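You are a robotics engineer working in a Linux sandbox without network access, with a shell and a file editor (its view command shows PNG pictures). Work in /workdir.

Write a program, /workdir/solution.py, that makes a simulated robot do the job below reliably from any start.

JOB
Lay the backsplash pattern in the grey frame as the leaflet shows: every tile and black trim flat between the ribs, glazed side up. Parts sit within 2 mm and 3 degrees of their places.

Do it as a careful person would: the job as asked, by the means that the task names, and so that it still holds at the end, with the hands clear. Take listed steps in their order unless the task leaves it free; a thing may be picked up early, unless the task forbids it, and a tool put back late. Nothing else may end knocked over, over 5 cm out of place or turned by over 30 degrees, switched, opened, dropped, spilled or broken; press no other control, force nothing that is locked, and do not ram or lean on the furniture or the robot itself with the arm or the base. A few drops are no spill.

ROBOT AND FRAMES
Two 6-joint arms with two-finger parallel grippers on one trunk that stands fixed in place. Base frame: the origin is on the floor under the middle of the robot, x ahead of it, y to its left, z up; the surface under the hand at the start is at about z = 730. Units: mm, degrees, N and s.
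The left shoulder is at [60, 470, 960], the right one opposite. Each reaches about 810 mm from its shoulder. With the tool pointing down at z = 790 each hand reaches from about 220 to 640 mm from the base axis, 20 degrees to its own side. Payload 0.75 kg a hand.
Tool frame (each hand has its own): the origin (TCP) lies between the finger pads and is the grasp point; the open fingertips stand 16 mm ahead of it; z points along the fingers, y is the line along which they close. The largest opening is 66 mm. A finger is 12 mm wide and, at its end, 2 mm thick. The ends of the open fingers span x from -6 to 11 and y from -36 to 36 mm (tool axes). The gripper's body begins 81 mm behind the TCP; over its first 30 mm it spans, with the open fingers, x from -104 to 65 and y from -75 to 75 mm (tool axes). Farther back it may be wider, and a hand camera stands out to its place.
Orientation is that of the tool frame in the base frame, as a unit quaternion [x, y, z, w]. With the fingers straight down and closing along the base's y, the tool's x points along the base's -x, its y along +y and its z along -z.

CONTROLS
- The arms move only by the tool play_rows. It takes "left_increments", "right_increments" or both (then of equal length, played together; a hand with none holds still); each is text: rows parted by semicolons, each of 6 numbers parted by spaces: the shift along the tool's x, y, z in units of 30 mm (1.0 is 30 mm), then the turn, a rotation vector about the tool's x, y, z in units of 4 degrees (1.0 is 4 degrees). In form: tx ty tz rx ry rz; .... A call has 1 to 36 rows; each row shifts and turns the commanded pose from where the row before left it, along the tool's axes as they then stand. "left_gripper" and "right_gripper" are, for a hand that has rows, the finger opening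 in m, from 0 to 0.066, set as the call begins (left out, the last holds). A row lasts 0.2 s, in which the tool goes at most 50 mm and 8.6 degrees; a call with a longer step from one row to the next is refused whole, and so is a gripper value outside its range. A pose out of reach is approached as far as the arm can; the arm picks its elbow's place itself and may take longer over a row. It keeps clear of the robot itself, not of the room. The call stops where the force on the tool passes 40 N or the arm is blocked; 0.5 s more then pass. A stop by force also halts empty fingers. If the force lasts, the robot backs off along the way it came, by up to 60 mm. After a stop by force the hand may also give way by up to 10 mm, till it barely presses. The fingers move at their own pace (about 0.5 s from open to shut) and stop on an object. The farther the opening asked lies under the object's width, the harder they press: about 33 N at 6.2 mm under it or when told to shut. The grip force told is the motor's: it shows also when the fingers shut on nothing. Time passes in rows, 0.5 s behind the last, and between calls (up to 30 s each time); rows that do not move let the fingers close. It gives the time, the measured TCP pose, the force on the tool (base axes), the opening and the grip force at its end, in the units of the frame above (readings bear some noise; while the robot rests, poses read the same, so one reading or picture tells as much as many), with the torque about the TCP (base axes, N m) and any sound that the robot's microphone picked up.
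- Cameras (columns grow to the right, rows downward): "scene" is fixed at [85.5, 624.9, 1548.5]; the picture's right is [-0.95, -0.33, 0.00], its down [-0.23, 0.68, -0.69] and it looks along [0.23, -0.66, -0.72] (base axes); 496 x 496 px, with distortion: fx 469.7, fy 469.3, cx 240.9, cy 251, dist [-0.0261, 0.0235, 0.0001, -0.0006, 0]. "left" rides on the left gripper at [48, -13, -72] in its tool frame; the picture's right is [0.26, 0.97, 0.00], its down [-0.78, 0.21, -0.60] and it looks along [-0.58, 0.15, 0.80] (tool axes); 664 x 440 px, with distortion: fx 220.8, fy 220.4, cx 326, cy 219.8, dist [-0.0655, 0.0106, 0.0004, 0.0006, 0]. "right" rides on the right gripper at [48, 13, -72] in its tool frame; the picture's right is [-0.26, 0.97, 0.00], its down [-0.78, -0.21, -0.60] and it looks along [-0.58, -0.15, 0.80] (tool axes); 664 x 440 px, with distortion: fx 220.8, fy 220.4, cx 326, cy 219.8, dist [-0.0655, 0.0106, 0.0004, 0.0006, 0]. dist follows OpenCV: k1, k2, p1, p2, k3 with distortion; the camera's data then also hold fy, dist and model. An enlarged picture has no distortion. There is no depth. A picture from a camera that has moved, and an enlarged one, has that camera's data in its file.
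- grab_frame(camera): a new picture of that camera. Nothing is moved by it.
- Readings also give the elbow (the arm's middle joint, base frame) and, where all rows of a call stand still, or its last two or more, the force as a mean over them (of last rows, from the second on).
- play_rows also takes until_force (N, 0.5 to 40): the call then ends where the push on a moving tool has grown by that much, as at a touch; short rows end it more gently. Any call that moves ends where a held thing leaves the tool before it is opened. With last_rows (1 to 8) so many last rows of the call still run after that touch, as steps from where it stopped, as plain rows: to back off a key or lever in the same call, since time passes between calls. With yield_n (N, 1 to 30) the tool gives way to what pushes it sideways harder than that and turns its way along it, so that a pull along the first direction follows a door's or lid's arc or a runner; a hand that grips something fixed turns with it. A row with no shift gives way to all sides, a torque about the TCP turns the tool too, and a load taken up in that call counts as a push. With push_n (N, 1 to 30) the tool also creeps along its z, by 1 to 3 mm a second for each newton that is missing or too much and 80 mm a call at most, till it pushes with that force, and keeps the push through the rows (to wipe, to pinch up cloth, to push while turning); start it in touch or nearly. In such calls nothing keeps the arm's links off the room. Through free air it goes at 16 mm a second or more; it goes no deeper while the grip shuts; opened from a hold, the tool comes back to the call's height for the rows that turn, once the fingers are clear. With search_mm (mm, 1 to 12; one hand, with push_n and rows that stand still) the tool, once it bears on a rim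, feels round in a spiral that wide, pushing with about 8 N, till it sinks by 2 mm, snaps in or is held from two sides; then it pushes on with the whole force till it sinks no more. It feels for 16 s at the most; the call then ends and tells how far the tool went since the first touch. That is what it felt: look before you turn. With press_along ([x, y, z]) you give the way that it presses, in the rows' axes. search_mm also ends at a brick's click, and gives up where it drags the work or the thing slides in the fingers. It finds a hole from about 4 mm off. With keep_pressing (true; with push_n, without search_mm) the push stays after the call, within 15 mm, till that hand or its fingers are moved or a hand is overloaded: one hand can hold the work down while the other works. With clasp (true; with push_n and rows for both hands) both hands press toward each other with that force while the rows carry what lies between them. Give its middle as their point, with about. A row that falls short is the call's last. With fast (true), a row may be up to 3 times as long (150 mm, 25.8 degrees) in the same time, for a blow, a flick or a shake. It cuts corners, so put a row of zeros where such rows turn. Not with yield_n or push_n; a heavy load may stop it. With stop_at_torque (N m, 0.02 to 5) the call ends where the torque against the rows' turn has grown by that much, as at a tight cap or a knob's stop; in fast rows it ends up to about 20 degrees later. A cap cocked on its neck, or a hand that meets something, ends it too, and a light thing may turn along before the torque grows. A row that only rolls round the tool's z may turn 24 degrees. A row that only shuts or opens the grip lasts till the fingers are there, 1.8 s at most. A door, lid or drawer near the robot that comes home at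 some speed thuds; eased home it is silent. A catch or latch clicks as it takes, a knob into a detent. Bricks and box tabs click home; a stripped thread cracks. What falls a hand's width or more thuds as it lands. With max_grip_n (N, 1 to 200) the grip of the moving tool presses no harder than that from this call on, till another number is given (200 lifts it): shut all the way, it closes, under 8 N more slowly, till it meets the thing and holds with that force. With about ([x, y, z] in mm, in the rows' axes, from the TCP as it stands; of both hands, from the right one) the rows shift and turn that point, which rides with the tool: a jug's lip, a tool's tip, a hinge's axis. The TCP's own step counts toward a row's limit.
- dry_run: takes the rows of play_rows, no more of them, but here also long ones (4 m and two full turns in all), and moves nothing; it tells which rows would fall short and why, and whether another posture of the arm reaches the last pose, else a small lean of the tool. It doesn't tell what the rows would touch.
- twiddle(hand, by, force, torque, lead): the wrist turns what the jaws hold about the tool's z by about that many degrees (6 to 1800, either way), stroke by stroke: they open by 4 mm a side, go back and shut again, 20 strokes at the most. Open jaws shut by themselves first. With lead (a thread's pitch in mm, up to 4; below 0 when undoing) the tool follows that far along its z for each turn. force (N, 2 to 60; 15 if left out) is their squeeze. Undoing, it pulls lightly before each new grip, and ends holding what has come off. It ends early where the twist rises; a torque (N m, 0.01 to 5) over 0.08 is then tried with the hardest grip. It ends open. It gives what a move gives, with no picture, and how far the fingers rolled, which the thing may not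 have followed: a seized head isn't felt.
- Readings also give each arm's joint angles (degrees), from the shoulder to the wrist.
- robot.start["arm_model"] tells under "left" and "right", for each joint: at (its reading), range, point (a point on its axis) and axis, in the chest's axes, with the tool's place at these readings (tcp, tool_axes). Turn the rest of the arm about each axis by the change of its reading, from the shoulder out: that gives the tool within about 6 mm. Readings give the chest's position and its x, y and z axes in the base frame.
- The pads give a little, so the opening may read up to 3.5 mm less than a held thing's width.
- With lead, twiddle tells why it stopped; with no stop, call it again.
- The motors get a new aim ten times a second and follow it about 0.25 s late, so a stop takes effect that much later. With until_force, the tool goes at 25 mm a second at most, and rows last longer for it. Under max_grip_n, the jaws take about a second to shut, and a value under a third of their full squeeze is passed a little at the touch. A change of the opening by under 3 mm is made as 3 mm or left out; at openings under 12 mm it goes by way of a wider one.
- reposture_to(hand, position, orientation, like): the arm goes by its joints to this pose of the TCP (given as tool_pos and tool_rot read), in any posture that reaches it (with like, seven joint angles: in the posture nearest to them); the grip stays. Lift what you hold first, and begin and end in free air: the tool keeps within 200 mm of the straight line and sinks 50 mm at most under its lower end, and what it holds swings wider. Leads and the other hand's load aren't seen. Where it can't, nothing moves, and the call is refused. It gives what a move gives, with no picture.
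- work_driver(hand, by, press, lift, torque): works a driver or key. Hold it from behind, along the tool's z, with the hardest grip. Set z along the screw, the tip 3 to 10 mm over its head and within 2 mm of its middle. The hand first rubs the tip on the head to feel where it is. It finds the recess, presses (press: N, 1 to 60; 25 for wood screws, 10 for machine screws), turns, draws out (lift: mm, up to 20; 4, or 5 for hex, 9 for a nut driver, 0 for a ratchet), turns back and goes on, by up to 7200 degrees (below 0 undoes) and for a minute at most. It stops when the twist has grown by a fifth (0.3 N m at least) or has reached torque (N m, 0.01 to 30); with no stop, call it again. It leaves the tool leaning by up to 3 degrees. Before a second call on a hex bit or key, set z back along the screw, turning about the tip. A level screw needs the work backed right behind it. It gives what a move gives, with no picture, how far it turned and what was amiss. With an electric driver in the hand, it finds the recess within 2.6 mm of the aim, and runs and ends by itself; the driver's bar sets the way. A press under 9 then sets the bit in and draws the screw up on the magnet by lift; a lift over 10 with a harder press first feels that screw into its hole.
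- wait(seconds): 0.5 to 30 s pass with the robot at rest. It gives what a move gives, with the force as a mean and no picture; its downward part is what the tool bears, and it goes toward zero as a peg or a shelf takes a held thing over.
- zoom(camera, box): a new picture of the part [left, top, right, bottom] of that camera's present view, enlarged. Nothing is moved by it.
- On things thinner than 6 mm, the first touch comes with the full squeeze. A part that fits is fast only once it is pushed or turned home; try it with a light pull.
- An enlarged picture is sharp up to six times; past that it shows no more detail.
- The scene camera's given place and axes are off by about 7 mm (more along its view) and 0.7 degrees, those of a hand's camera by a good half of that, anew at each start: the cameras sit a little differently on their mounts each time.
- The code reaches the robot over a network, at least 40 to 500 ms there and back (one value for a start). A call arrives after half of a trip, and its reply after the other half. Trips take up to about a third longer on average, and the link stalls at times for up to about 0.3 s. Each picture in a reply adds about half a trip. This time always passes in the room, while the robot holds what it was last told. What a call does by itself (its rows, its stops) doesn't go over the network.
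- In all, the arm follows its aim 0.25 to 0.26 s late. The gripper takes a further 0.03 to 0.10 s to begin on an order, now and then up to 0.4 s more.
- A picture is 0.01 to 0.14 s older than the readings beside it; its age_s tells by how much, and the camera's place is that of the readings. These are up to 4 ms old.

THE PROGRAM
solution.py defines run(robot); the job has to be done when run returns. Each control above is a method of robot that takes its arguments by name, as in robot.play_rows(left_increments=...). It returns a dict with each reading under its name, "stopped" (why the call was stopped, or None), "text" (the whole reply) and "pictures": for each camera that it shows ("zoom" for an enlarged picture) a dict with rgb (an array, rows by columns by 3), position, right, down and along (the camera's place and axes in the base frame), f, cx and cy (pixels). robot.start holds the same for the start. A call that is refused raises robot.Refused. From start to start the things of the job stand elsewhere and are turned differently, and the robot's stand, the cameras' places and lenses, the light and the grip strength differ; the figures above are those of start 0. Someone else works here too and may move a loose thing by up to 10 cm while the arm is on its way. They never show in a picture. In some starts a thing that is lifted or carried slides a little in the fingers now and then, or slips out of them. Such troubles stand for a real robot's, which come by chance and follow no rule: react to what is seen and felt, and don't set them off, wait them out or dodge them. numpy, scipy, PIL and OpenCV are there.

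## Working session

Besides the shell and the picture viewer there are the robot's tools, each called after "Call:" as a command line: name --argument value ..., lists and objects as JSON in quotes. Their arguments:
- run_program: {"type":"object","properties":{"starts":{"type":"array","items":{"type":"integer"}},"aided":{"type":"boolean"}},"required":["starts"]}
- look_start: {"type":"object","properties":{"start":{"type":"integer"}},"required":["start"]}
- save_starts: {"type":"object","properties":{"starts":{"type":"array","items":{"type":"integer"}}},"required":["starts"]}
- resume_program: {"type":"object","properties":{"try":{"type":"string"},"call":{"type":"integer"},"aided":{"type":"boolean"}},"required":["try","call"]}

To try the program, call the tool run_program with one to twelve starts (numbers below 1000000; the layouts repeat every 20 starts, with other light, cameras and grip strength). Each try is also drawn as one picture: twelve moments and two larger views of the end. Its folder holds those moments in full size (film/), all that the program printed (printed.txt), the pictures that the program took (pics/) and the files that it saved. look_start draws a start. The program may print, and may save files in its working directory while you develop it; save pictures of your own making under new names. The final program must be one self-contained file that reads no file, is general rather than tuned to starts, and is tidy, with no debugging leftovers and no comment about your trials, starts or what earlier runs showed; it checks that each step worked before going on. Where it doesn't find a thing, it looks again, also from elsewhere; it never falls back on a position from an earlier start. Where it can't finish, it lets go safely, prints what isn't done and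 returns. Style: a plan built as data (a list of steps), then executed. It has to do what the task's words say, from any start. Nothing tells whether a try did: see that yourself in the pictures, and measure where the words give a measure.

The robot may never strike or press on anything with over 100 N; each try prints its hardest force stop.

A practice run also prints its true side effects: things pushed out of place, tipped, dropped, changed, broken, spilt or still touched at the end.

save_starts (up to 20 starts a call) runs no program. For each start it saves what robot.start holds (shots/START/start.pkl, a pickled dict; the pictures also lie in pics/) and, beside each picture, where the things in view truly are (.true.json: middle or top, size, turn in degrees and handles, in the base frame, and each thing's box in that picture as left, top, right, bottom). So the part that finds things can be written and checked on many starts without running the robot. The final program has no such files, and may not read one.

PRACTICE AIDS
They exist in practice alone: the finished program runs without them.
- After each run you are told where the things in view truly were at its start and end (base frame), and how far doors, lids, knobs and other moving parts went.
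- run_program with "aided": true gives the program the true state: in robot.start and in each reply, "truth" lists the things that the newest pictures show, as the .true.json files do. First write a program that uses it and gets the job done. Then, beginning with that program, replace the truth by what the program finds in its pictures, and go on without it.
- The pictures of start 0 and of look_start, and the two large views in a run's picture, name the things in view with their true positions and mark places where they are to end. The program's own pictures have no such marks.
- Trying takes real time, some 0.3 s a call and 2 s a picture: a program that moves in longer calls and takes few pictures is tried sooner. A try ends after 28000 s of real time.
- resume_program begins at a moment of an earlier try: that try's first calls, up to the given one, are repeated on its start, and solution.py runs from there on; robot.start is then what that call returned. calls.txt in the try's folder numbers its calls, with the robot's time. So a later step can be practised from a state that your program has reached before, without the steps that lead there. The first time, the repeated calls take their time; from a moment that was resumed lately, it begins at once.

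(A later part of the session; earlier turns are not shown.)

```bash
cd /workdir/dev/src; cat 00_head.py 10_geom.py 15_job.py 20_arm.py
```

```text
"""Lays the leaflet's backsplash pattern in the grey frame, with two arms and their hand cameras.

Units are mm and degrees. Poses are 4 x 4 matrices, in the base frame unless their name says otherwise.
"""
import itertools
from collections import Counter
from contextlib import suppress
from dataclasses import dataclass, replace
from functools import cached_property

import cv2
import numpy as np
from numpy.linalg import inv, norm
from scipy.linalg import block_diag
from scipy.ndimage import gaussian_filter1d
from scipy.spatial.transform import Rotation


# ---------------------------------------------------------------- geometry

def motion(x=0.0, y=0.0, z=0.0, rx=0.0, ry=0.0, rz=0.0):
    """The pose with this shift and this rotation vector."""
    pose = np.eye(4)
    pose[:3, :3] = cv2.Rodrigues(np.radians([rx, ry, rz]))[0]
    pose[:3, 3] = x, y, z
    return pose


def twist(pose):
    """The shift and the rotation vector of a pose."""
    return np.r_[pose[:3, 3], Rotation.from_matrix(pose[:3, :3]).as_rotvec(degrees=True)]


def apply(pose, points):
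    return np.asarray(points, float) @ pose[:3, :3].T + pose[:3, 3]


def shifted(pose, shift):
    result = pose.copy()
    result[:3, 3] += shift
    return result


def raised(pose, height):
    return shifted(pose, (0, 0, height))


def wrap(angle, period=360):
    return (angle + period / 2) % period - period / 2


def heading(pose):
    return np.degrees(np.arctan2(pose[1, 0], pose[0, 0]))


def tilt(pose):
    return np.degrees(np.arccos(min(1.0, abs(pose[2, 2]))))


def first(items):
    return items[0]


def spread(*deviations):
    """A covariance with these standard deviations."""
    return np.diag(np.square(np.array(deviations, float)))


def box_corners(xs, ys, zs):
    return np.array(list(itertools.product(xs, ys, zs)), float)


def sample_lines(lines, step, margin, fewest=2):
    """Evenly spaced points on line segments, and the segments' directions there."""
    points, directions = [], []
    for start, end in np.array(lines, float):
        length = norm(end - start)
        along = (end - start) / length
        for distance in np.linspace(margin, length - margin, max(fewest, int((length - 2 * margin) / step) + 1)):
            points.append(start + along * distance)
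            directions.append(along)
    return np.array(points), np.array(directions)


def rectangle(length, width, z=0.0):
    """The sides of a centred rectangle, anticlockwise from above."""
    corners = [(sx * length / 2, sy * width / 2, z) for sx, sy in ((1, -1), (1, 1), (-1, 1), (-1, -1))]
    return list(zip(corners, corners[1:] + corners[:1]))


# ---------------------------------------------------------------- the job

BOARD_Z, FLOOR_Z = 742.0, 754.0
RIB_HEIGHT, GRID, PLAY = 5.0, 48.0, 1.25
FRAME_SIZE, OUTER_RIBS = (242.0, 338.0), (226.0, 322.0)
SIZES = {"square": (45.0, 45.0, 12.0), "long": (93.0, 45.0, 12.0),
         "short trim": (189.0, 14.0, 20.0), "long trim": (319.0, 14.0, 20.0)}
# For each glaze, and the bare clay under it: the mix of red, green, blue, colourfulness and saturation in which it
# stands out, and the limits that tell it from the others. These are logarithms, against the frame's grey: red over
# blue, green over both, and lightness.
GLAZES = {"blue": ((-0.8, -0.2, 1.0, 0.0, 0), ((-9, -0.38), (-0.3, 0.12), (-9, 9))),
          "green": ((-0.8, 1.0, -0.2, 0.0, 0), ((-0.6, 0.25), (0.16, 9), (-9, 9))),
          "yellow": ((0.4, 0.6, -1.0, 0.0, 0), ((0.5, 9), (0.16, 9), (-9, 9))),
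          "white": ((0.1, 0.2, 0.2, -0.5, 0), ((-0.3, 0.19), (-0.12, 0.12), (0.12, 9))),
          "black": ((-0.15, -0.15, -0.1, 0.0, -200), ((-0.4, 0.2), (-0.15, 0.13), (-9, -0.5))),
          "clay": ((2.0, -2.8, 0.7, 0.0, 0), ((0.46, 9), (-0.4, 0.008), (-1.2, 9)))}


@dataclass(frozen=True)
class Place:
    """Where a part belongs: its middle and heading in the frame (x away from the robot, y to its left)."""
    name: str
    colour: str
    shape: str
    x: float
    y: float
    yaw: float = 0.0

    @property
    def kind(self):
        return self.colour, self.shape

    @property
    def pose(self):
        return motion(self.x, self.y, SIZES[self.shape][2], rz=self.yaw)


def tile_place(colour, rows, columns):
    """Rows count from the frame's far side, columns from its left."""
    shape = "square" if len(rows) == len(columns) else "long"
    return Place(f"{colour} {shape} tile at row {rows[0] + 1}, column {columns[0] + 1}", colour, shape,
                 (1.5 - np.mean(rows)) * GRID, (2.5 - np.mean(columns)) * GRID, 90.0 * (len(columns) - 1))


# The leaflet's steps. Within a step the order leaves every tile one free side for a finger.
LEAFLET = [
    [tile_place(colour, (0,), (column,))
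     for column, colour in enumerate(("blue", "white", "blue", "blue", "white", "blue"))],
    [tile_place("green", (1, 2), (2,)), tile_place("white", (1,), (0, 1)), tile_place("yellow", (2,), (1,)),
     tile_place("green", (2, 3), (0,)), tile_place("white", (3,), (1, 2))],
    [tile_place("white", (1,), (3, 4)), tile_place("green", (2, 3), (3,)), tile_place("yellow", (2,), (4,)),
     tile_place("green", (1, 2), (5,)), tile_place("white", (3,), (4, 5))],
    [Place("far trim", "black", "long trim", 104.5, 0.0, 90.0),
     Place("left trim", "black", "short trim", 0.0, 152.5), Place("right trim", "black", "short trim", 0.0, -152.5),
     Place("near trim", "black", "long trim", -104.5, 0.0, 90.0)],
]

PLACES = list(itertools.chain(*LEAFLET))

# ---------------------------------------------------------------- the arms

SIDES = {"left": 1, "right": -1}
ELBOW_OFFSET, UPPER_ARM, FOREARM, HAND = 59.55, 300.0, 300.0, 199.7
DOWN = np.diag([-1.0, 1.0, -1.0, 1.0])
FULL_OPENING = 66.0
# The middle between the fingertips, in the tool frame, and the height at which it crosses the board when empty.
TIP, TRAVEL_Z = np.array([2.9, 0.0, 17.3]), 815.0
# How far the command leads each joint (friction and sag), turning backward and forward.
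JOINT_LEAD = np.array([[-0.1, -2.1, -0.65, -0.12, -0.25, -0.05], [0.1, -0.4, -0.05, 0.0, 0.1, 0.2]])


def shoulder(side):
    return np.array([60.0, 470.0 * SIDES[side], 960.0])


def forward(side, joints):
    """The tool's pose at these joint angles."""
    waist, lift, elbow, roll, bend, spin = joints
    return (motion(*shoulder(side), rz=waist) @ motion(ry=lift) @ motion(ELBOW_OFFSET, 0, UPPER_ARM, ry=elbow)
            @ motion(z=FOREARM, rz=roll) @ motion(ry=bend) @ motion(rz=spin) @ motion(z=HAND))


def inverse(side, pose):
    """The joint angles for a tool pose; out of reach they give a stretched arm."""
    wrist = pose[:3, 3] - HAND * pose[:3, 2] - shoulder(side)
    upper, crank = np.hypot(ELBOW_OFFSET, UPPER_ARM), np.arctan2(ELBOW_OFFSET, UPPER_ARM)
    fold = np.arccos(np.clip((wrist @ wrist - upper ** 2 - FOREARM ** 2) / (2 * upper * FOREARM), -1, 1))
    lift = (np.arctan2(norm(wrist[:2]), wrist[2]) - crank
            - np.arctan2(FOREARM * np.sin(fold), upper + FOREARM * np.cos(fold)))
    waist, lift, elbow = np.degrees([np.arctan2(wrist[1], wrist[0]), lift, crank + fold])
    rest = (motion(rz=waist) @ motion(ry=lift + elbow))[:3, :3].T @ pose[:3, :3]
    return np.r_[waist, lift, elbow, np.degrees([np.arctan2(rest[1, 2], rest[0, 2]), np.arccos(min(1.0, rest[2, 2])),
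                                                 np.arctan2(rest[2, 1], -rest[2, 0])])]


def wrist_room(joints):
    """How many degrees the wrist is bent beyond the straight line where it would flip over."""
    roll, bend = np.radians(joints[3]), joints[4]
    return bend * (np.cos(roll) + 0.7 * abs(np.sin(roll))) - 12


def within_limits(joints, margin):
    _, lift, elbow, _, bend, spin = joints
    return (lift < 68 - margin and 30 + 2 * margin < elbow < 165 and bend < 122 - margin and abs(spin) < 165
            and wrist_room(joints) > 0)


def tool_pose(position, yaw=0.0, lean=0.0):
    """The tool pointing down, turned by yaw, with the wrist leaning toward the camera's side."""
    return motion(*position, rz=yaw) @ DOWN @ motion(ry=-lean)


def parking(side):
    return tool_pose((340, 440 * SIDES[side], 930))


def reading(reply, side):
    pose = motion(*reply[side + "_tool_pos"])
    pose[:3, :3] = Rotation.from_quat(reply[side + "_tool_rot"]).as_matrix()
    return pose


class Arm:
    """One arm. It takes true poses and allows for the joints' offsets, sag and friction."""

    def __init__(self, robot, side):
        self.robot, self.side = robot, side
        self.offsets = np.zeros(6)
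        self.mount_error = np.zeros(6)
        self.grey = None
        self.leads = JOINT_LEAD.copy()
        self.turning = np.zeros(6, int)
        self.command, self.adrift = reading(robot.start, side), True
        self.read(robot.start)

    def read(self, reply):
        self.joints = inverse(self.side, reading(reply, self.side))
        self.opening = reply[self.side + "_opening"]

    @property
    def pose(self):
        return forward(self.side, self.joints + self.offsets)

    @property
    def lead(self):
        return inverse(self.side, self.command) - self.joints

    def joints_for(self, pose):
        return inverse(self.side, pose) - self.offsets

    def reaches(self, pose, margin=0.0):
        return within_limits(self.joints_for(pose), margin)

    def line(self, start, goal, step):
        """Poses on a straight line. The hand turns the way that keeps its wrist off the stop, and does not flip it."""
        def chart(pose):
            axis = np.cross(pose[:3, 2], (0, 0, 1))
            lean = axis / max(norm(axis), 1e-9) * tilt(pose)
            yaw, bearing = heading(motion(0, 0, 0, *-lean) @ pose @ DOWN), inverse(self.side, pose)[0]
            return np.r_[pose[:3, 3], bearing + wrap(yaw - bearing), apply(motion(rz=-yaw), lean)[:2]]

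        begin, end = chart(start), chart(goal)
        count = int(max(norm((end - begin)[:3]) / step, norm((end - begin)[3:]) / 6.5)) + 1
        poses = [motion(*point[:3], rz=point[3]) @ motion(rx=point[4], ry=point[5]) @ DOWN
                 for point in np.linspace(begin, end, count + 1)[1:]]
        for pose in poses[:-1]:
            upright = -min(0.0, wrist_room(self.joints_for(pose)))
            sideways = motion(rz=inverse(self.side, pose)[0])[:3, 1]
            pose[:3, :3] = motion(0, 0, 0, *sideways * upright)[:3, :3] @ pose[:3, :3]
            pose[2, 3] += 0.7 * upright
        return poses

    def play(self, commands, opening=None, **options):
        """Sends the command through these poses (as the motors read them); returns why it stopped, if it did.
        After a stop or a row out of reach the robot sets the command anew, and it is no longer known exactly."""
        rows = []
        for command in commands:
            whole = twist(inv(self.command) @ command)
            count = int(max(norm(whole[:3]) / 48, norm(whole[3:]) / 8.4)) + 1
            for left in range(count, 0, -1):
                step = twist(inv(self.command) @ command) / left
                self.command = self.command @ motion(*step)
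                rows.append(" ".join(f"{value:.5f}" for value in step / (30, 30, 30, 4, 4, 4)))
        if opening is not None:
            options[self.side + "_gripper"] = float(np.clip(opening, 0, FULL_OPENING)) / 1000
        for done in range(0, len(rows), 36):
            options[self.side + "_increments"] = ";".join(rows[done:done + 36])
            reply = self.robot.play_rows(**options)
            self.read(reply)
            if reply["stopped"] or "out of reach" in reply["text"]:
                self.command, self.adrift = reading(reply, self.side), True
                return reply["stopped"]
        return None

    def move(self, *waypoints, step=32.0, learn=0.15, **options):
        """Moves through true poses. In free air it also learns, at this rate, how far each joint trails."""
        start, joints, lead, commands = self.pose, self.joints, self.lead, []
        for goal in waypoints:
            for pose in self.line(start, goal, step):
                change = self.joints_for(pose) - joints
                moving = np.abs(change) > 0.03
                self.turning = np.where(moving, change > 0, self.turning)
                lead = np.where(moving, self.leads[self.turning, range(6)], lead)
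                joints = np.where(moving, joints + change, joints)
                commands.append(forward(self.side, joints + lead))
            start = goal
        driven = np.abs(joints - self.joints) > 0.25
        stopped = self.play(commands, **options)
        if learn and not self.adrift:
            lesson = driven * np.clip(self.lead - self.leads[self.turning, range(6)], -0.8, 0.8)
            self.leads += 0.15 * lesson
            self.leads[self.turning, range(6)] += learn * lesson
        return stopped

    def travel(self, goal, height=TRAVEL_Z, load=(TIP,), **options):
        """Goes up, across and down. On the way across, the load (points in the tool frame) stays above the height."""
        def lifted(pose):
            return raised(pose, max(0.0, height - apply(pose, load)[:, 2].min()))

        start, end = lifted(self.pose), lifted(goal)
        if self.adrift:
            self.regain(start)
        stopped = self.move(start, *map(lifted, self.line(start, end, 40)), end, goal, step=45, **options)
        if self.adrift and not stopped:
            self.regain(end)
            stopped = self.move(end, goal)
        return stopped

    def regain(self, pose):
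        """Makes the command known again, in the free air above this pose."""
        self.move(raised(pose, 25))
        with suppress(self.robot.Refused):
            self.reposture(raised(pose, 25))

    def settle(self, goal, tolerance, tries=6):
        """Comes down on the goal until the fingertips are within the tolerance (level, vertical, angle) of it."""
        for attempt in range(tries):
            if attempt:
                self.move(raised(goal, 8), step=6, learn=0.3)
            if self.move(goal, step=6, learn=0.35) or self.adrift or self.is_at(goal, tolerance):
                return

    def is_at(self, goal, tolerance):
        miss = apply(goal, TIP) - apply(self.pose, TIP)
        angle = norm(twist(inv(self.pose) @ goal)[3:])
        return bool(np.all(np.array([norm(miss[:2]), abs(miss[2]), angle]) <= tolerance))

    def reposture(self, goal):
        """Goes to a pose by the joints, after which the command is known exactly."""
        joints = self.joints_for(goal) + self.leads.mean(0)
        command = forward(self.side, joints)
        self.read(self.robot.reposture_to(
            hand=self.side, position=command[:3, 3].tolist(),
            orientation=Rotation.from_matrix(command[:3, :3]).as_quat().tolist(),
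            like=np.insert(joints * ((-1, 1, 1, -1, 1, -1) if self.side == "left" else 1), 2, 0).tolist()))
        self.command, self.adrift = command, False

    def grip(self, opening):
        self.play([self.command], opening)

    def relax(self):
        """Stops pressing on whatever the hand touches."""
        self.play([forward(self.side, self.joints + self.leads.mean(0))])
```

```bash
cd /workdir/dev/src; cat 30_view.py 40_world.py 45_parts.py
```

```text
# ---------------------------------------------------------------- pictures

# A finger, in the tool frame, with y counted from its pad: the tip's corners and the edges that start there.
TIP_NEAR, TIP_OUTER, TIP_FAR = np.array([[7.79, 0, 17.39], [7.67, 1.58, 17.78], [-2.06, -0.15, 17.04]])
EDGE_OUTER, EDGE_FAR = np.array([[0.195, 0.442, -1], [-0.368, 0.102, -1]])
FINGER_BULK = [
    np.array([TIP_NEAR, TIP_OUTER, TIP_FAR, TIP_OUTER + 66 * EDGE_OUTER, TIP_FAR + 75 * EDGE_FAR, (20, 5, -49)]),
    np.array([(x, y, z) for x, z in ((21, -41), (27, -46), (30, -53), (30, -80), (-20, -80), (-20, -52))
              for y in (4, 28)] + [(30, 45, -80), (-33, 45, -80)], float)]


def camera_mount(side):
    """The hand camera's nominal pose in the tool frame."""
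    sign = SIDES[side]
    along, right = np.array([-0.5767, 0.1525 * sign, 0.8026]), np.array([0.2556 * sign, 0.9668, 0.0])
    return axes_pose((48.3, -12.8 * sign, -72.2), right, np.cross(along, right), along)


def axes_pose(position, *axes):
    pose = motion(*position)
    pose[:3, :3] = Rotation.from_matrix(np.transpose(axes)).as_matrix()
    return pose


def on_finger(points, sign, opening):
    return (np.asarray(points) + (0, opening / 2, 0)) * (1, sign, 1)


def colour_planes(shades):
    red, green, blue = np.moveaxis(shades, -1, 0)
    return np.stack([red - blue, green - (red + blue) / 2, (red + green + blue) / 3], -1)


class View:
    """A hand camera's picture, freed of distortion, with the arm's state at that moment."""

    def __init__(self, arm, picture):
        self.arm, self.opening = arm, arm.opening
        given = axes_pose(picture["position"], picture["right"], picture["down"], picture["along"])
        self.joints = inverse(arm.side, given @ inv(camera_mount(arm.side)))
        self.focal, self.centre = picture["f"], np.array([picture["cx"], picture["cy"]])
        rgb = picture["rgb"].astype(np.float32)
        self.outside = np.ones(rgb.shape[:2], np.uint8)
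        self.outside[3:-3, 3:-3] = 0
        if "dist" in picture:
            lens = np.array([[self.focal, 0, self.centre[0]], [0, picture["fy"], self.centre[1]], [0, 0, 1]])
            self.centre = self.centre + 30
            ideal = np.array([[self.focal, 0, self.centre[0]], [0, self.focal, self.centre[1]], [0, 0, 1]])
            maps = cv2.initUndistortRectifyMap(lens, np.array(picture["dist"]), None, ideal,
                                               (rgb.shape[1] + 60, rgb.shape[0] + 60), cv2.CV_32FC1)
            rgb = cv2.remap(rgb, *maps, cv2.INTER_CUBIC, borderMode=cv2.BORDER_REPLICATE).clip(0, 255)
            self.outside = cv2.remap(self.outside, *maps, cv2.INTER_NEAREST, borderValue=1)
            self.outside[:, :3] = self.outside[:, -3:] = self.outside[:3] = self.outside[-3:] = 1
        self.rgb = rgb
        self.shades = np.log(rgb + 5)
        self.light = self.shades.mean(2)
        self.glazes = {}

    @property
    def from_tool(self):
        return inv(camera_mount(self.arm.side)) @ motion(*self.arm.mount_error)

    @property
    def from_base(self):
        return self.from_tool @ inv(forward(self.arm.side, self.joints + self.arm.offsets))

    def project(self, points):
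        return points[..., :2] / np.maximum(points[..., 2:], 1.0) * self.focal + self.centre

    def at(self, image, pixels):
        rows = np.clip(pixels[..., 1] + 0.5, 0, image.shape[0] - 1).astype(int)
        return image[rows, np.clip(pixels[..., 0] + 0.5, 0, image.shape[1] - 1).astype(int)]

    @cached_property
    def hues(self):
        return colour_planes(blurred(self.shades, 0.8) - np.float32(np.log(self.arm.grey + 5)))

    def glaze(self, colour):
        """Two planes: one in which this glaze stands out, and how like the glaze each pixel is."""
        if colour not in self.glazes:
            mix, limits = map(np.float32, GLAZES[colour])
            inside = np.minimum(self.hues - limits[:, 0], limits[:, 1] - self.hues) / np.float32((0.1, 0.06, 0.15))
            balanced = self.rgb * np.float32(140 / self.arm.grey)
            red, green, blue = cv2.split(balanced)
            highest = np.maximum(np.maximum(red, green), blue)
            colourfulness = highest - np.minimum(np.minimum(red, green), blue)
            self.glazes[colour] = np.dstack([balanced @ mix[:3] + colourfulness * (mix[3] + mix[4] / (highest + 20)),
                                             np.clip(0.5 + np.minimum.reduce(cv2.split(inside)) / 2, 0, 1)])
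        return self.glazes[colour]

    def covered(self, solids=(), margin=2):
        """The pixels that show the fingers or one of these convex solids (corners in the camera's frame)."""
        fingers = [apply(self.from_tool, on_finger(bulk, sign, self.opening))
                   for bulk in FINGER_BULK for sign in (1, -1)]
        mask = np.zeros_like(self.outside)
        for corners in fingers + list(solids):
            front, back = corners[corners[:, 2] > 5], corners[corners[:, 2] <= 5]
            cuts = [a + (b - a) * (a[2] - 5) / (a[2] - b[2]) for a in front for b in back]
            if len(front):
                outline = cv2.convexHull(np.round(self.project(np.array([*front, *cuts]))).astype(np.int32))
                cv2.fillConvexPoly(mask, outline, 1)
        mask[int(self.centre[1] + 0.7 * self.focal):] = 1
        return (cv2.dilate(mask, np.ones((2 * margin + 1,) * 2, np.uint8)) | self.outside) > 0

    def profiles(self, image, pixels, normals, reach):
        """The image along each normal, in half pixels, averaged a little along the edge."""
        across = np.arange(-2 * reach, 2 * reach + 1)[:, None, None] / 2
        along = np.array([-1.5, 0, 1.5])[:, None]
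        grid = pixels[:, None, None] + across * normals[:, None, None] + along * (normals[:, None, None, ::-1] * (-1, 1))
        grid = grid.astype(np.float32).reshape(len(pixels), -1, 2)
        values = cv2.remap(image, grid, None, cv2.INTER_CUBIC, borderMode=cv2.BORDER_REPLICATE)
        return values.reshape(len(pixels), -1, 3, *image.shape[2:]).mean(2)


@dataclass
class Edges:
    """Points on a model's edges, how such an edge shows in a picture, and how far the real ones may lie off."""
    points: np.ndarray
    directions: np.ndarray
    image: np.ndarray
    response: callable
    hidden: np.ndarray
    slop: float = 0.0

    def find(self, view, pose, reach):
        """The visible points' count, and for those found: the points, their pixels and the edges' normals."""
        seen = apply(pose, self.points)
        pixels = view.project(seen)
        tangents = view.project(apply(pose, self.points + 0.1 * self.directions)) - pixels
        normals = tangents[:, ::-1] * (-1, 1) / (norm(tangents, axis=1)[:, None] + 1e-12)
        visible = (seen[:, 2] > 15) & (norm(seen, axis=1) < 2.3 * view.focal) & ~view.at(self.hidden, pixels)
        points, pixels, normals = self.points[visible], pixels[visible], normals[visible]
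        if not len(points):
            return 0, points, pixels, normals
        reach += round(2 * self.slop * view.focal / np.median(seen[visible, 2]))
        strength = self.response(view.profiles(self.image, pixels, normals, reach + 3))[:, 6:-6]
        best = np.clip(strength.argmax(1), 1, strength.shape[1] - 2)
        before, peak, after = (strength[np.arange(len(best)), best + k] for k in (-1, 0, 1))
        offset = (best + 0.5 * (before - after) / np.minimum(before - 2 * peak + after, -1e-9)) / 2 - reach
        found = (peak > 1) & (peak >= before) & (peak >= after)
        return len(points), points[found], (pixels + offset[:, None] * normals)[found], normals[found]


def ridge_response(profiles):
    return -gaussian_filter1d(profiles - profiles.mean(1, keepdims=True), 1.6, axis=1, order=2) * 170


def falling_response(level):
    """The response to a drop by about this much, going outward."""
    return lambda profiles: -gaussian_filter1d(profiles, 1.6, axis=1, order=1) * 6 / level


@dataclass
class Fit:
    """A model's pose in the camera's frame, what the picture tells about it, and how many edge points agree."""
    pose: np.ndarray
    information: np.ndarray
    agreeing: int
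    visible: int

    @property
    def support(self):
        return self.agreeing / max(self.visible, 1)


def fit_edges(view, pose, prior, edge_sets, reaches, expected=None, swell=0.01):
    """Adjusts a model's pose to its edges. The prior is a covariance about the expected pose, in the model's frame.
    All edges together may seem to lie farther in or out than they do, by about swell pixels."""
    expected = pose if expected is None else expected
    stiffness, bias = block_diag(inv(prior), swell ** -2), 0.0
    for reach in reaches:
        counts, *marks = zip(*(edges.find(view, pose, reach) for edges in edge_sets))
        slops = np.repeat([edges.slop for edges in edge_sets], [len(points) for points in marks[0]])
        points, pixels, normals = map(np.vstack, marks)
        for _ in range(4):
            seen = apply(pose, points)
            noise = np.hypot(1, 2 * slops * view.focal / seen[:, 2])
            misses = ((view.project(seen) - pixels) * normals).sum(1) + bias
            slopes = np.c_[normals, -(normals * seen[:, :2]).sum(1) / seen[:, 2]] * (view.focal / seen[:, 2:])
            slopes = slopes @ pose[:3, :3]
            jacobian = np.c_[slopes, np.radians(np.cross(points, slopes)), np.ones(len(points))]
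            weighted = jacobian.T * (2 / (noise ** 2 + (6 * misses / reach) ** 2))
            information = weighted @ jacobian
            pull = weighted @ misses + stiffness @ np.r_[twist(inv(expected) @ pose), bias]
            change = -np.linalg.solve(information + stiffness, pull)
            pose, bias = pose @ motion(*change[:6]), bias + change[6]
    shared = np.outer(information[:6, 6], information[6, :6]) / (information + stiffness)[6, 6]
    agreeing = int((np.abs(misses) < noise * min(1.5, 0.5 * reaches[-1])).sum())
    return Fit(pose, information[:6, :6] - shared, agreeing, sum(counts))


def search(view, pose, prior, stages, seed=0, count=1500):
    """Random search, ever narrower, for the pose that puts each stage's weighted points on its image's high values."""
    random, root, best = np.random.default_rng(seed), np.linalg.cholesky(prior), np.zeros((1, 6))
    for width, terms in stages:
        trials = best[random.integers(len(best), size=count)] + random.normal(size=(count, 6)) @ root.T * width
        turns = Rotation.from_rotvec(trials[:, 3:], degrees=True).as_matrix()
        scores = 0
        for image, points, weights in terms:
            placed = points @ turns.transpose(0, 2, 1) + trials[:, None, :3]
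            scores = scores + (view.at(image, view.project(apply(pose, placed))) * weights).sum(1)
        best = trials[np.argsort(-scores)[:20]]
    return pose @ motion(*best[0])


def blurred(image, sigma):
    return cv2.GaussianBlur(image.astype(np.float32), (0, 0), sigma)


def locate_fingers(view):
    """The tool frame as the camera truly sees it, from the outlines of the dark fingers."""
    outline = [TIP_OUTER + 28 * EDGE_OUTER, TIP_OUTER, TIP_NEAR, TIP_FAR, TIP_FAR + 30 * EDGE_FAR]
    lines = []
    for sign in (1, -1):
        corners = on_finger(outline, sign, view.opening)[::sign]
        lines += zip(corners, corners[1:])
    points, directions = sample_lines(lines, 1.0, 0.6)
    outward = np.cross(directions, apply(inv(view.from_tool), np.zeros(3)) - points)
    outward /= norm(outward, axis=1)[:, None]
    dark = -np.tanh(3 * (view.light - np.log(90.0))) * (1 - view.outside)
    pairs, weights = np.vstack([points - outward, points + outward])[::3], np.repeat([1, -1], len(points))[::3]
    scale = view.focal / 220
    stages = [(width, [(blurred(dark, blur * scale), pairs, weights)]) for width, blur in ((1, 3), (0.4, 2), (0.15, 1))]
    prior = spread(5, 4, 5, 0.4, 0.4, 0.4)
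    nominal = inv(camera_mount(view.arm.side))
    edges = Edges(points, directions, -view.rgb.mean(2), falling_response(20), view.outside > 0)
    return fit_edges(view, search(view, nominal, prior, stages), prior, [edges], (6, 4, 3, 3), nominal)


# ---------------------------------------------------------------- the frame and the parts

def rib_lines():
    """The ribs' crests in the frame, in pieces one grid step long, and the four outer ribs."""
    pieces = set()
    for place in itertools.chain(*LEAFLET[:3]):
        length, width, _ = SIZES[place.shape]
        for start, end in rectangle(length + 3, width + 3):
            ends = apply(place.pose, np.linspace(start, end, 1 + round(norm(np.subtract(end, start)) / GRID)))
            ends = [(round(x), round(y), RIB_HEIGHT) for x, y, _ in ends]
            pieces.update(tuple(sorted(pair)) for pair in zip(ends, ends[1:]))
    return sorted(pieces) + rectangle(*OUTER_RIBS, RIB_HEIGHT)


RIB_POINTS, RIB_DIRECTIONS = sample_lines(rib_lines(), 4.0, 3.0)


def over_frame(frame, points):
    return np.all(np.abs(apply(inv(frame), points)[..., :2]) < np.divide(FRAME_SIZE, 2), axis=-1)



def on_board(frame, points):
    """Whether points lie over the board. Beyond its far end stands the leaflet, with tiles pictured on it."""
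    ahead, aside = np.moveaxis((points - frame[:3, 3])[..., :2], -1, 0)
    return (-260 < ahead) & (ahead < 135) & (np.abs(aside) < 520)


@dataclass(eq=False)
class Part:
    """A tile or trim. Its pose has the origin in the middle of the upper face and x along the long side. A trim that
    has fallen over has its glaze toward y (fallen is 1) or away from it (-1). A stray part has left the spot where
    it lay at first. A laid part has a place, and a seat: its pose in the frame."""
    colour: str
    shape: str
    pose: np.ndarray
    fallen: int = 0
    stray: bool = False
    place: Place = None
    seat: np.ndarray = None

    @property
    def kind(self):
        return self.colour, self.shape

    @property
    def face(self):
        return "clay" if self.fallen else self.colour

    @property
    def size(self):
        length, width, height = SIZES[self.shape]
        return np.array((length, height, width) if self.fallen else (length, width, height))

    @property
    def is_trim(self):
        return "trim" in self.shape

    @property
    def turns(self):
        """The turns after which it has the same outline."""
        return (0, 90, 180, 270) if self.shape == "square" else (0, 180)

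    @property
    def view_yaws(self):
        """The hand's yaws for a picture of all of it: a trim lies across the picture."""
        return [wrap(heading(self.pose) + turn) for turn in (90, -90)] if self.is_trim else [0]

    def contains(self, points, grow=0.0):
        inside = apply(inv(self.pose), points) + (0, 0, self.size[2] / 2)
        return np.all(np.abs(inside) < self.size / 2 + grow, axis=-1)

    def spans(self, points, grow=0.0):
        """Which of the points lie above or below it."""
        return np.all(np.abs(apply(inv(self.pose), points)[..., :2]) < self.size[:2] / 2 + grow, axis=-1)

    def blocks(self, eye, points):
        """Which of the points it hides from the eye."""
        start, ends = (apply(inv(self.pose), p) + (0, 0, self.size[2] / 2) for p in (eye, points))
        half = self.size / 2 + (2.0, 2.0, 0.3)
        crossings = (np.array([-half, half])[:, None] - start) / (ends - start + 1e-9)
        return crossings.min(0).max(1) < np.minimum(crossings.max(0).min(1), 1.0)

    def corners(self, grow=0.0):
        length, width = self.size[:2] / 2 + grow
        return box_corners((-length, length), (-width, width), (0, -self.size[2]))

    def grid(self, grow=0.0, z=0.0):
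        """Points all over its upper face, or a level parallel to it."""
        return box_corners(*(np.linspace(-half, half, int(half / 4) + 2) for half in self.size[:2] / 2 + grow), (z,))

    def solid(self, view, grow=2.0):
        """Its corners in the camera's frame."""
        return apply(view.from_base @ self.pose, self.corners(grow))

    def nearest_turn(self, pose):
        """That turn of the pose which is nearest to its own."""
        return min((pose @ motion(rz=turn) for turn in self.turns), key=lambda pose: abs(heading(inv(pose) @ self.pose)))

    def offsets_from(self, pose):
        """How far its upper corners lie from where they would at that pose: along, across and in height."""
        corners = self.corners()[::2]
        return apply(inv(self.nearest_turn(pose)) @ self.pose, corners) - corners


GLAZE_DEPTH, GLAZE_RADIUS, GLAZE_INSET, CLAY_INSET = 2.7, 1.5, 0.1, 0.8


def outline(part, eye):
    """Points on the outline of the rounded glaze, or of a fallen trim's clay, as seen from this point, and the
    outline's directions."""
    points, directions = sample_lines(rectangle(*part.size[:2]), 3.0 if part.is_trim else 2.0, 2.5, 14)
    outward, up = np.cross(directions, (0, 0, 1)), np.array([0.0, 0.0, 1.0])
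    facing = (((eye - points) * outward).sum(1) > 0)[:, None]
    if part.fallen:
        glazed = outward[:, 1:2] * part.fallen > 0.5
        return points - np.where(glazed, GLAZE_DEPTH * outward, facing * part.size[2] * up), directions
    centres = points - GLAZE_RADIUS * (outward + up)
    across = np.cross(directions, eye - centres)
    across /= norm(across, axis=1)[:, None]
    return np.where(facing, points - GLAZE_DEPTH * up - GLAZE_INSET * outward,
                    centres + GLAZE_RADIUS * across), directions


def glaze_response(profiles):
    """A drop in contrast with the glaze just inside it and, preferably, none outside."""
    contrast, likeness = np.moveaxis(profiles, -1, 0)
    inside = np.max([np.roll(likeness, k, axis=1) for k in (3, 4, 5, 6)], 0)
    outside = np.min([np.roll(likeness, -k, axis=1) for k in (3, 4, 5, 6)], 0)
    return -gaussian_filter1d(contrast, 1.6, axis=1, order=1) * inside * (1 - 0.5 * outside)


def visible_edges(part, eye):
    """The part's edges as seen from this point: for each colour that they bound, points and directions. A trim's
    black ends merge with shadows, so where its clay side shows, the ends of that are taken."""
    points, directions = outline(part, eye)
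    (length, width, height), side = part.size, int(np.sign(eye[1]))
    if part.face != "black" or abs(eye[1]) < 0.27 * eye[2] + width / 2:
        return [(part.face, points, directions)]
    ends = [[(end * (length / 2 - CLAY_INSET), side * width / 2, z) for z in (-GLAZE_DEPTH, RIB_HEIGHT - height)][::end * side]
            for end in (1, -1) if end * eye[0] < length / 2]
    lengthwise = np.abs(directions[:, 0]) > 0.5
    return [("black", points[lengthwise], directions[lengthwise]), ("clay", *sample_lines(ends, 0.7, 2.0))]


def part_edges(view, part, pose, hidden, others=(), into=np.eye(4)):
    """The edges of a part at about this pose in the camera, as those of a model in which it has the pose into."""
    camera = inv(view.from_base)
    for colour, points, directions in visible_edges(part, inv(pose)[:3, 3]):
        in_base, shown = apply(camera @ pose, points), np.ones(len(points), bool)
        for other in others:
            if other is not part:
                shown &= ~other.blocks(camera[:3, 3], in_base)
        yield Edges(apply(into, points[shown]), directions[shown] @ into[:3, :3].T, view.glaze(colour),
                    glaze_response, hidden)


def fit_part(view, part, pose, prior, others):
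    """The part's pose in the camera, from a guess with this covariance. Against others of its colour it has no edge."""
    hidden = view.covered([other.solid(view, 0.0) for other in others if other.face == part.face], margin=1)
    hidden, eye = hidden | view.covered(), inv(pose)[:3, 3]
    points, directions = (values[::2] for values in outline(part, eye))
    outward = np.cross(directions, eye - points) * 2.5 / view.focal
    glaze = (view.glaze(part.face)[..., 1] - 0.5) * ~hidden
    rim = np.vstack([points - outward, points + outward]), np.repeat([1.0, -0.8], len(points))
    stages = [(width, [(blurred(glaze, blur), *rim)]) for width, blur in ((1, 5), (0.5, 3), (0.25, 2), (0.1, 1.5))]
    fits = []
    for start, first_reaches in ((pose, (5, 4)), (search(view, pose, prior, stages, count=400), (10, 6))):
        for reaches in (first_reaches, (4, 3, 2)):
            edges = list(part_edges(view, part, start, hidden, others))
            fit = fit_edges(view, start, prior, edges, reaches, pose, swell=0.7 if part.is_trim else 0.01)
            start = fit.pose
        fits.append(fit)
    return max(fits, key=lambda fit: fit.agreeing)


def likeness_along(view, part, pose, colour, y):
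    """How like this colour the picture is along a line at the level of the part's upper face."""
    line = np.linspace((-0.45 * part.size[0], y, 0), (0.45 * part.size[0], y, 0), 30)
    return view.at(view.glaze(colour)[..., 1], view.project(apply(pose, line))).mean()


def locate(view, part, doubt, others, from_base):
    """Corrects a part's pose by a picture, and finds out on which side a fallen trim has its glaze. Returns the
    fit, or None if the part is not there."""
    options = []
    for side in (1, -1) if part.fallen else (0,):
        fit = fit_part(view, replace(part, fallen=side), from_base @ part.pose, doubt, others)
        glaze = likeness_along(view, part, fit.pose, part.colour, side * (part.size[1] - GLAZE_DEPTH) / 2)
        options.append((fit.support + 2 * glaze, fit, side))
    _, fit, side = max(options, key=first)
    say("locate", part.shape, [(round(a, 2), f.agreeing, f.visible, s) for a, f, s in options], twist(inv(from_base @ part.pose) @ fit.pose))  # DEV
    if fit.support < 0.6 or fit.agreeing < 25:
        return None
    part.pose, part.fallen = inv(from_base) @ fit.pose, side
    return fit


def bed(part, frame, others):
    """Puts a guessed part level on what lies under it. Returns the doubt about that pose."""
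    spots = apply(part.pose, part.grid(-2))
    on_frame = frame[2, 3] + RIB_HEIGHT * (np.arange(len(spots)) % 2)
    levels = np.where(over_frame(frame, spots), on_frame, BOARD_Z)
    for other in others:
        levels = np.where(other.spans(spots, 1.5), np.maximum(levels, other.pose[2, 3]), levels)
    span = np.ptp(levels)
    part.pose = motion(*part.pose[:2, 3], levels.max() - span / 3 + part.size[2], rz=heading(part.pose))
    pitch, roll = 0.15 + 0.6 * np.degrees(span / part.size[:2])
    return spread(5, 5, 0.5 + span / 3, 0.1 if part.is_trim else roll, pitch, 4)


def guesses(view, blank, frame, known):
    """Parts like the blank that could explain patches of its colour in this picture which no known part does."""
    camera, (length, width, _) = inv(view.from_base), blank.size
    fringe = cv2.dilate(view.covered().astype(np.uint8), np.ones((5, 5), np.uint8)) > 0
    explained = view.covered([part.solid(view, 2.0) for part in known if blank.face in (part.face, "clay")])
    patches = ((view.glaze(blank.face)[..., 1] > 0.5) & ~explained).astype(np.uint8)
    patches = cv2.morphologyEx(patches, cv2.MORPH_OPEN, np.ones((3, 3), np.uint8))
    for contour in cv2.findContours(patches, cv2.RETR_LIST, cv2.CHAIN_APPROX_NONE)[0]:
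        pixels = contour[:, 0].astype(float)
        rays = np.c_[(pixels - view.centre) / view.focal, np.ones(len(pixels))] @ camera[:3, :3].T
        if len(pixels) < 30 or view.at(fringe, pixels).any() or rays[:, 2].max() > -0.4:
            continue
        part = replace(blank, pose=motion(z=FLOOR_Z))
        for _ in range(2):
            rim = (camera[:2, 3] + rays[:, :2] * (part.pose[2, 3] - camera[2, 3]) / rays[:, 2:]).astype(np.float32)
            middle, sides, yaw = cv2.minAreaRect(rim)
            part.pose = motion(*middle, part.pose[2, 3], rz=yaw + 90 * (sides[0] < sides[1]))
            bed(part, frame, known)
        share = cv2.contourArea(rim) / (length * width)
        if not 0.2 < share < (2.0 if blank.fallen else 1.4) or max(sides) > 1.15 * np.hypot(length, width):
            continue
        if share < 0.8 or max(sides) < 0.92 * length:
            scores = np.where(patches, 1.0, np.where(explained, 0.0, -1.0))
            stages = [(narrow, [(blurred(scores, 1 + 2 * narrow), part.grid(-2), 1.0)]) for narrow in (1, 0.4, 0.15)]
            doubt = spread(length / 4, width / 4, 0.1, 0.1, 0.1, 2 if part.is_trim else 40)
            part.pose = camera @ search(view, view.from_base @ part.pose, doubt, stages)
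        yield part


def is_new(view, part, fit, frame, known):
    """Whether the fit shows a part that is not known yet, and not just the frame's shaded side or the glaze of a
    trim that lies on its side."""
    beyond = -np.sign(inv(fit.pose)[1, 3]) * (part.size[1] / 2 + 6)
    underside = apply(part.pose, part.grid(-2, -part.size[2]))
    return (fit.support > 0.78 and fit.agreeing > 0.35 * len(outline(part, np.ones(3))[0])
            and np.mean(over_frame(frame, underside) & (underside[:, 2] < FLOOR_Z - 7)) < 0.1
            and not any(other.spans(apply(part.pose, part.grid()), 3).mean() > 0.75
                        for other in known if other.colour == part.colour)
            and not (part.face == "black" and likeness_along(view, part, fit.pose, "clay", beyond) > 0.5))
```

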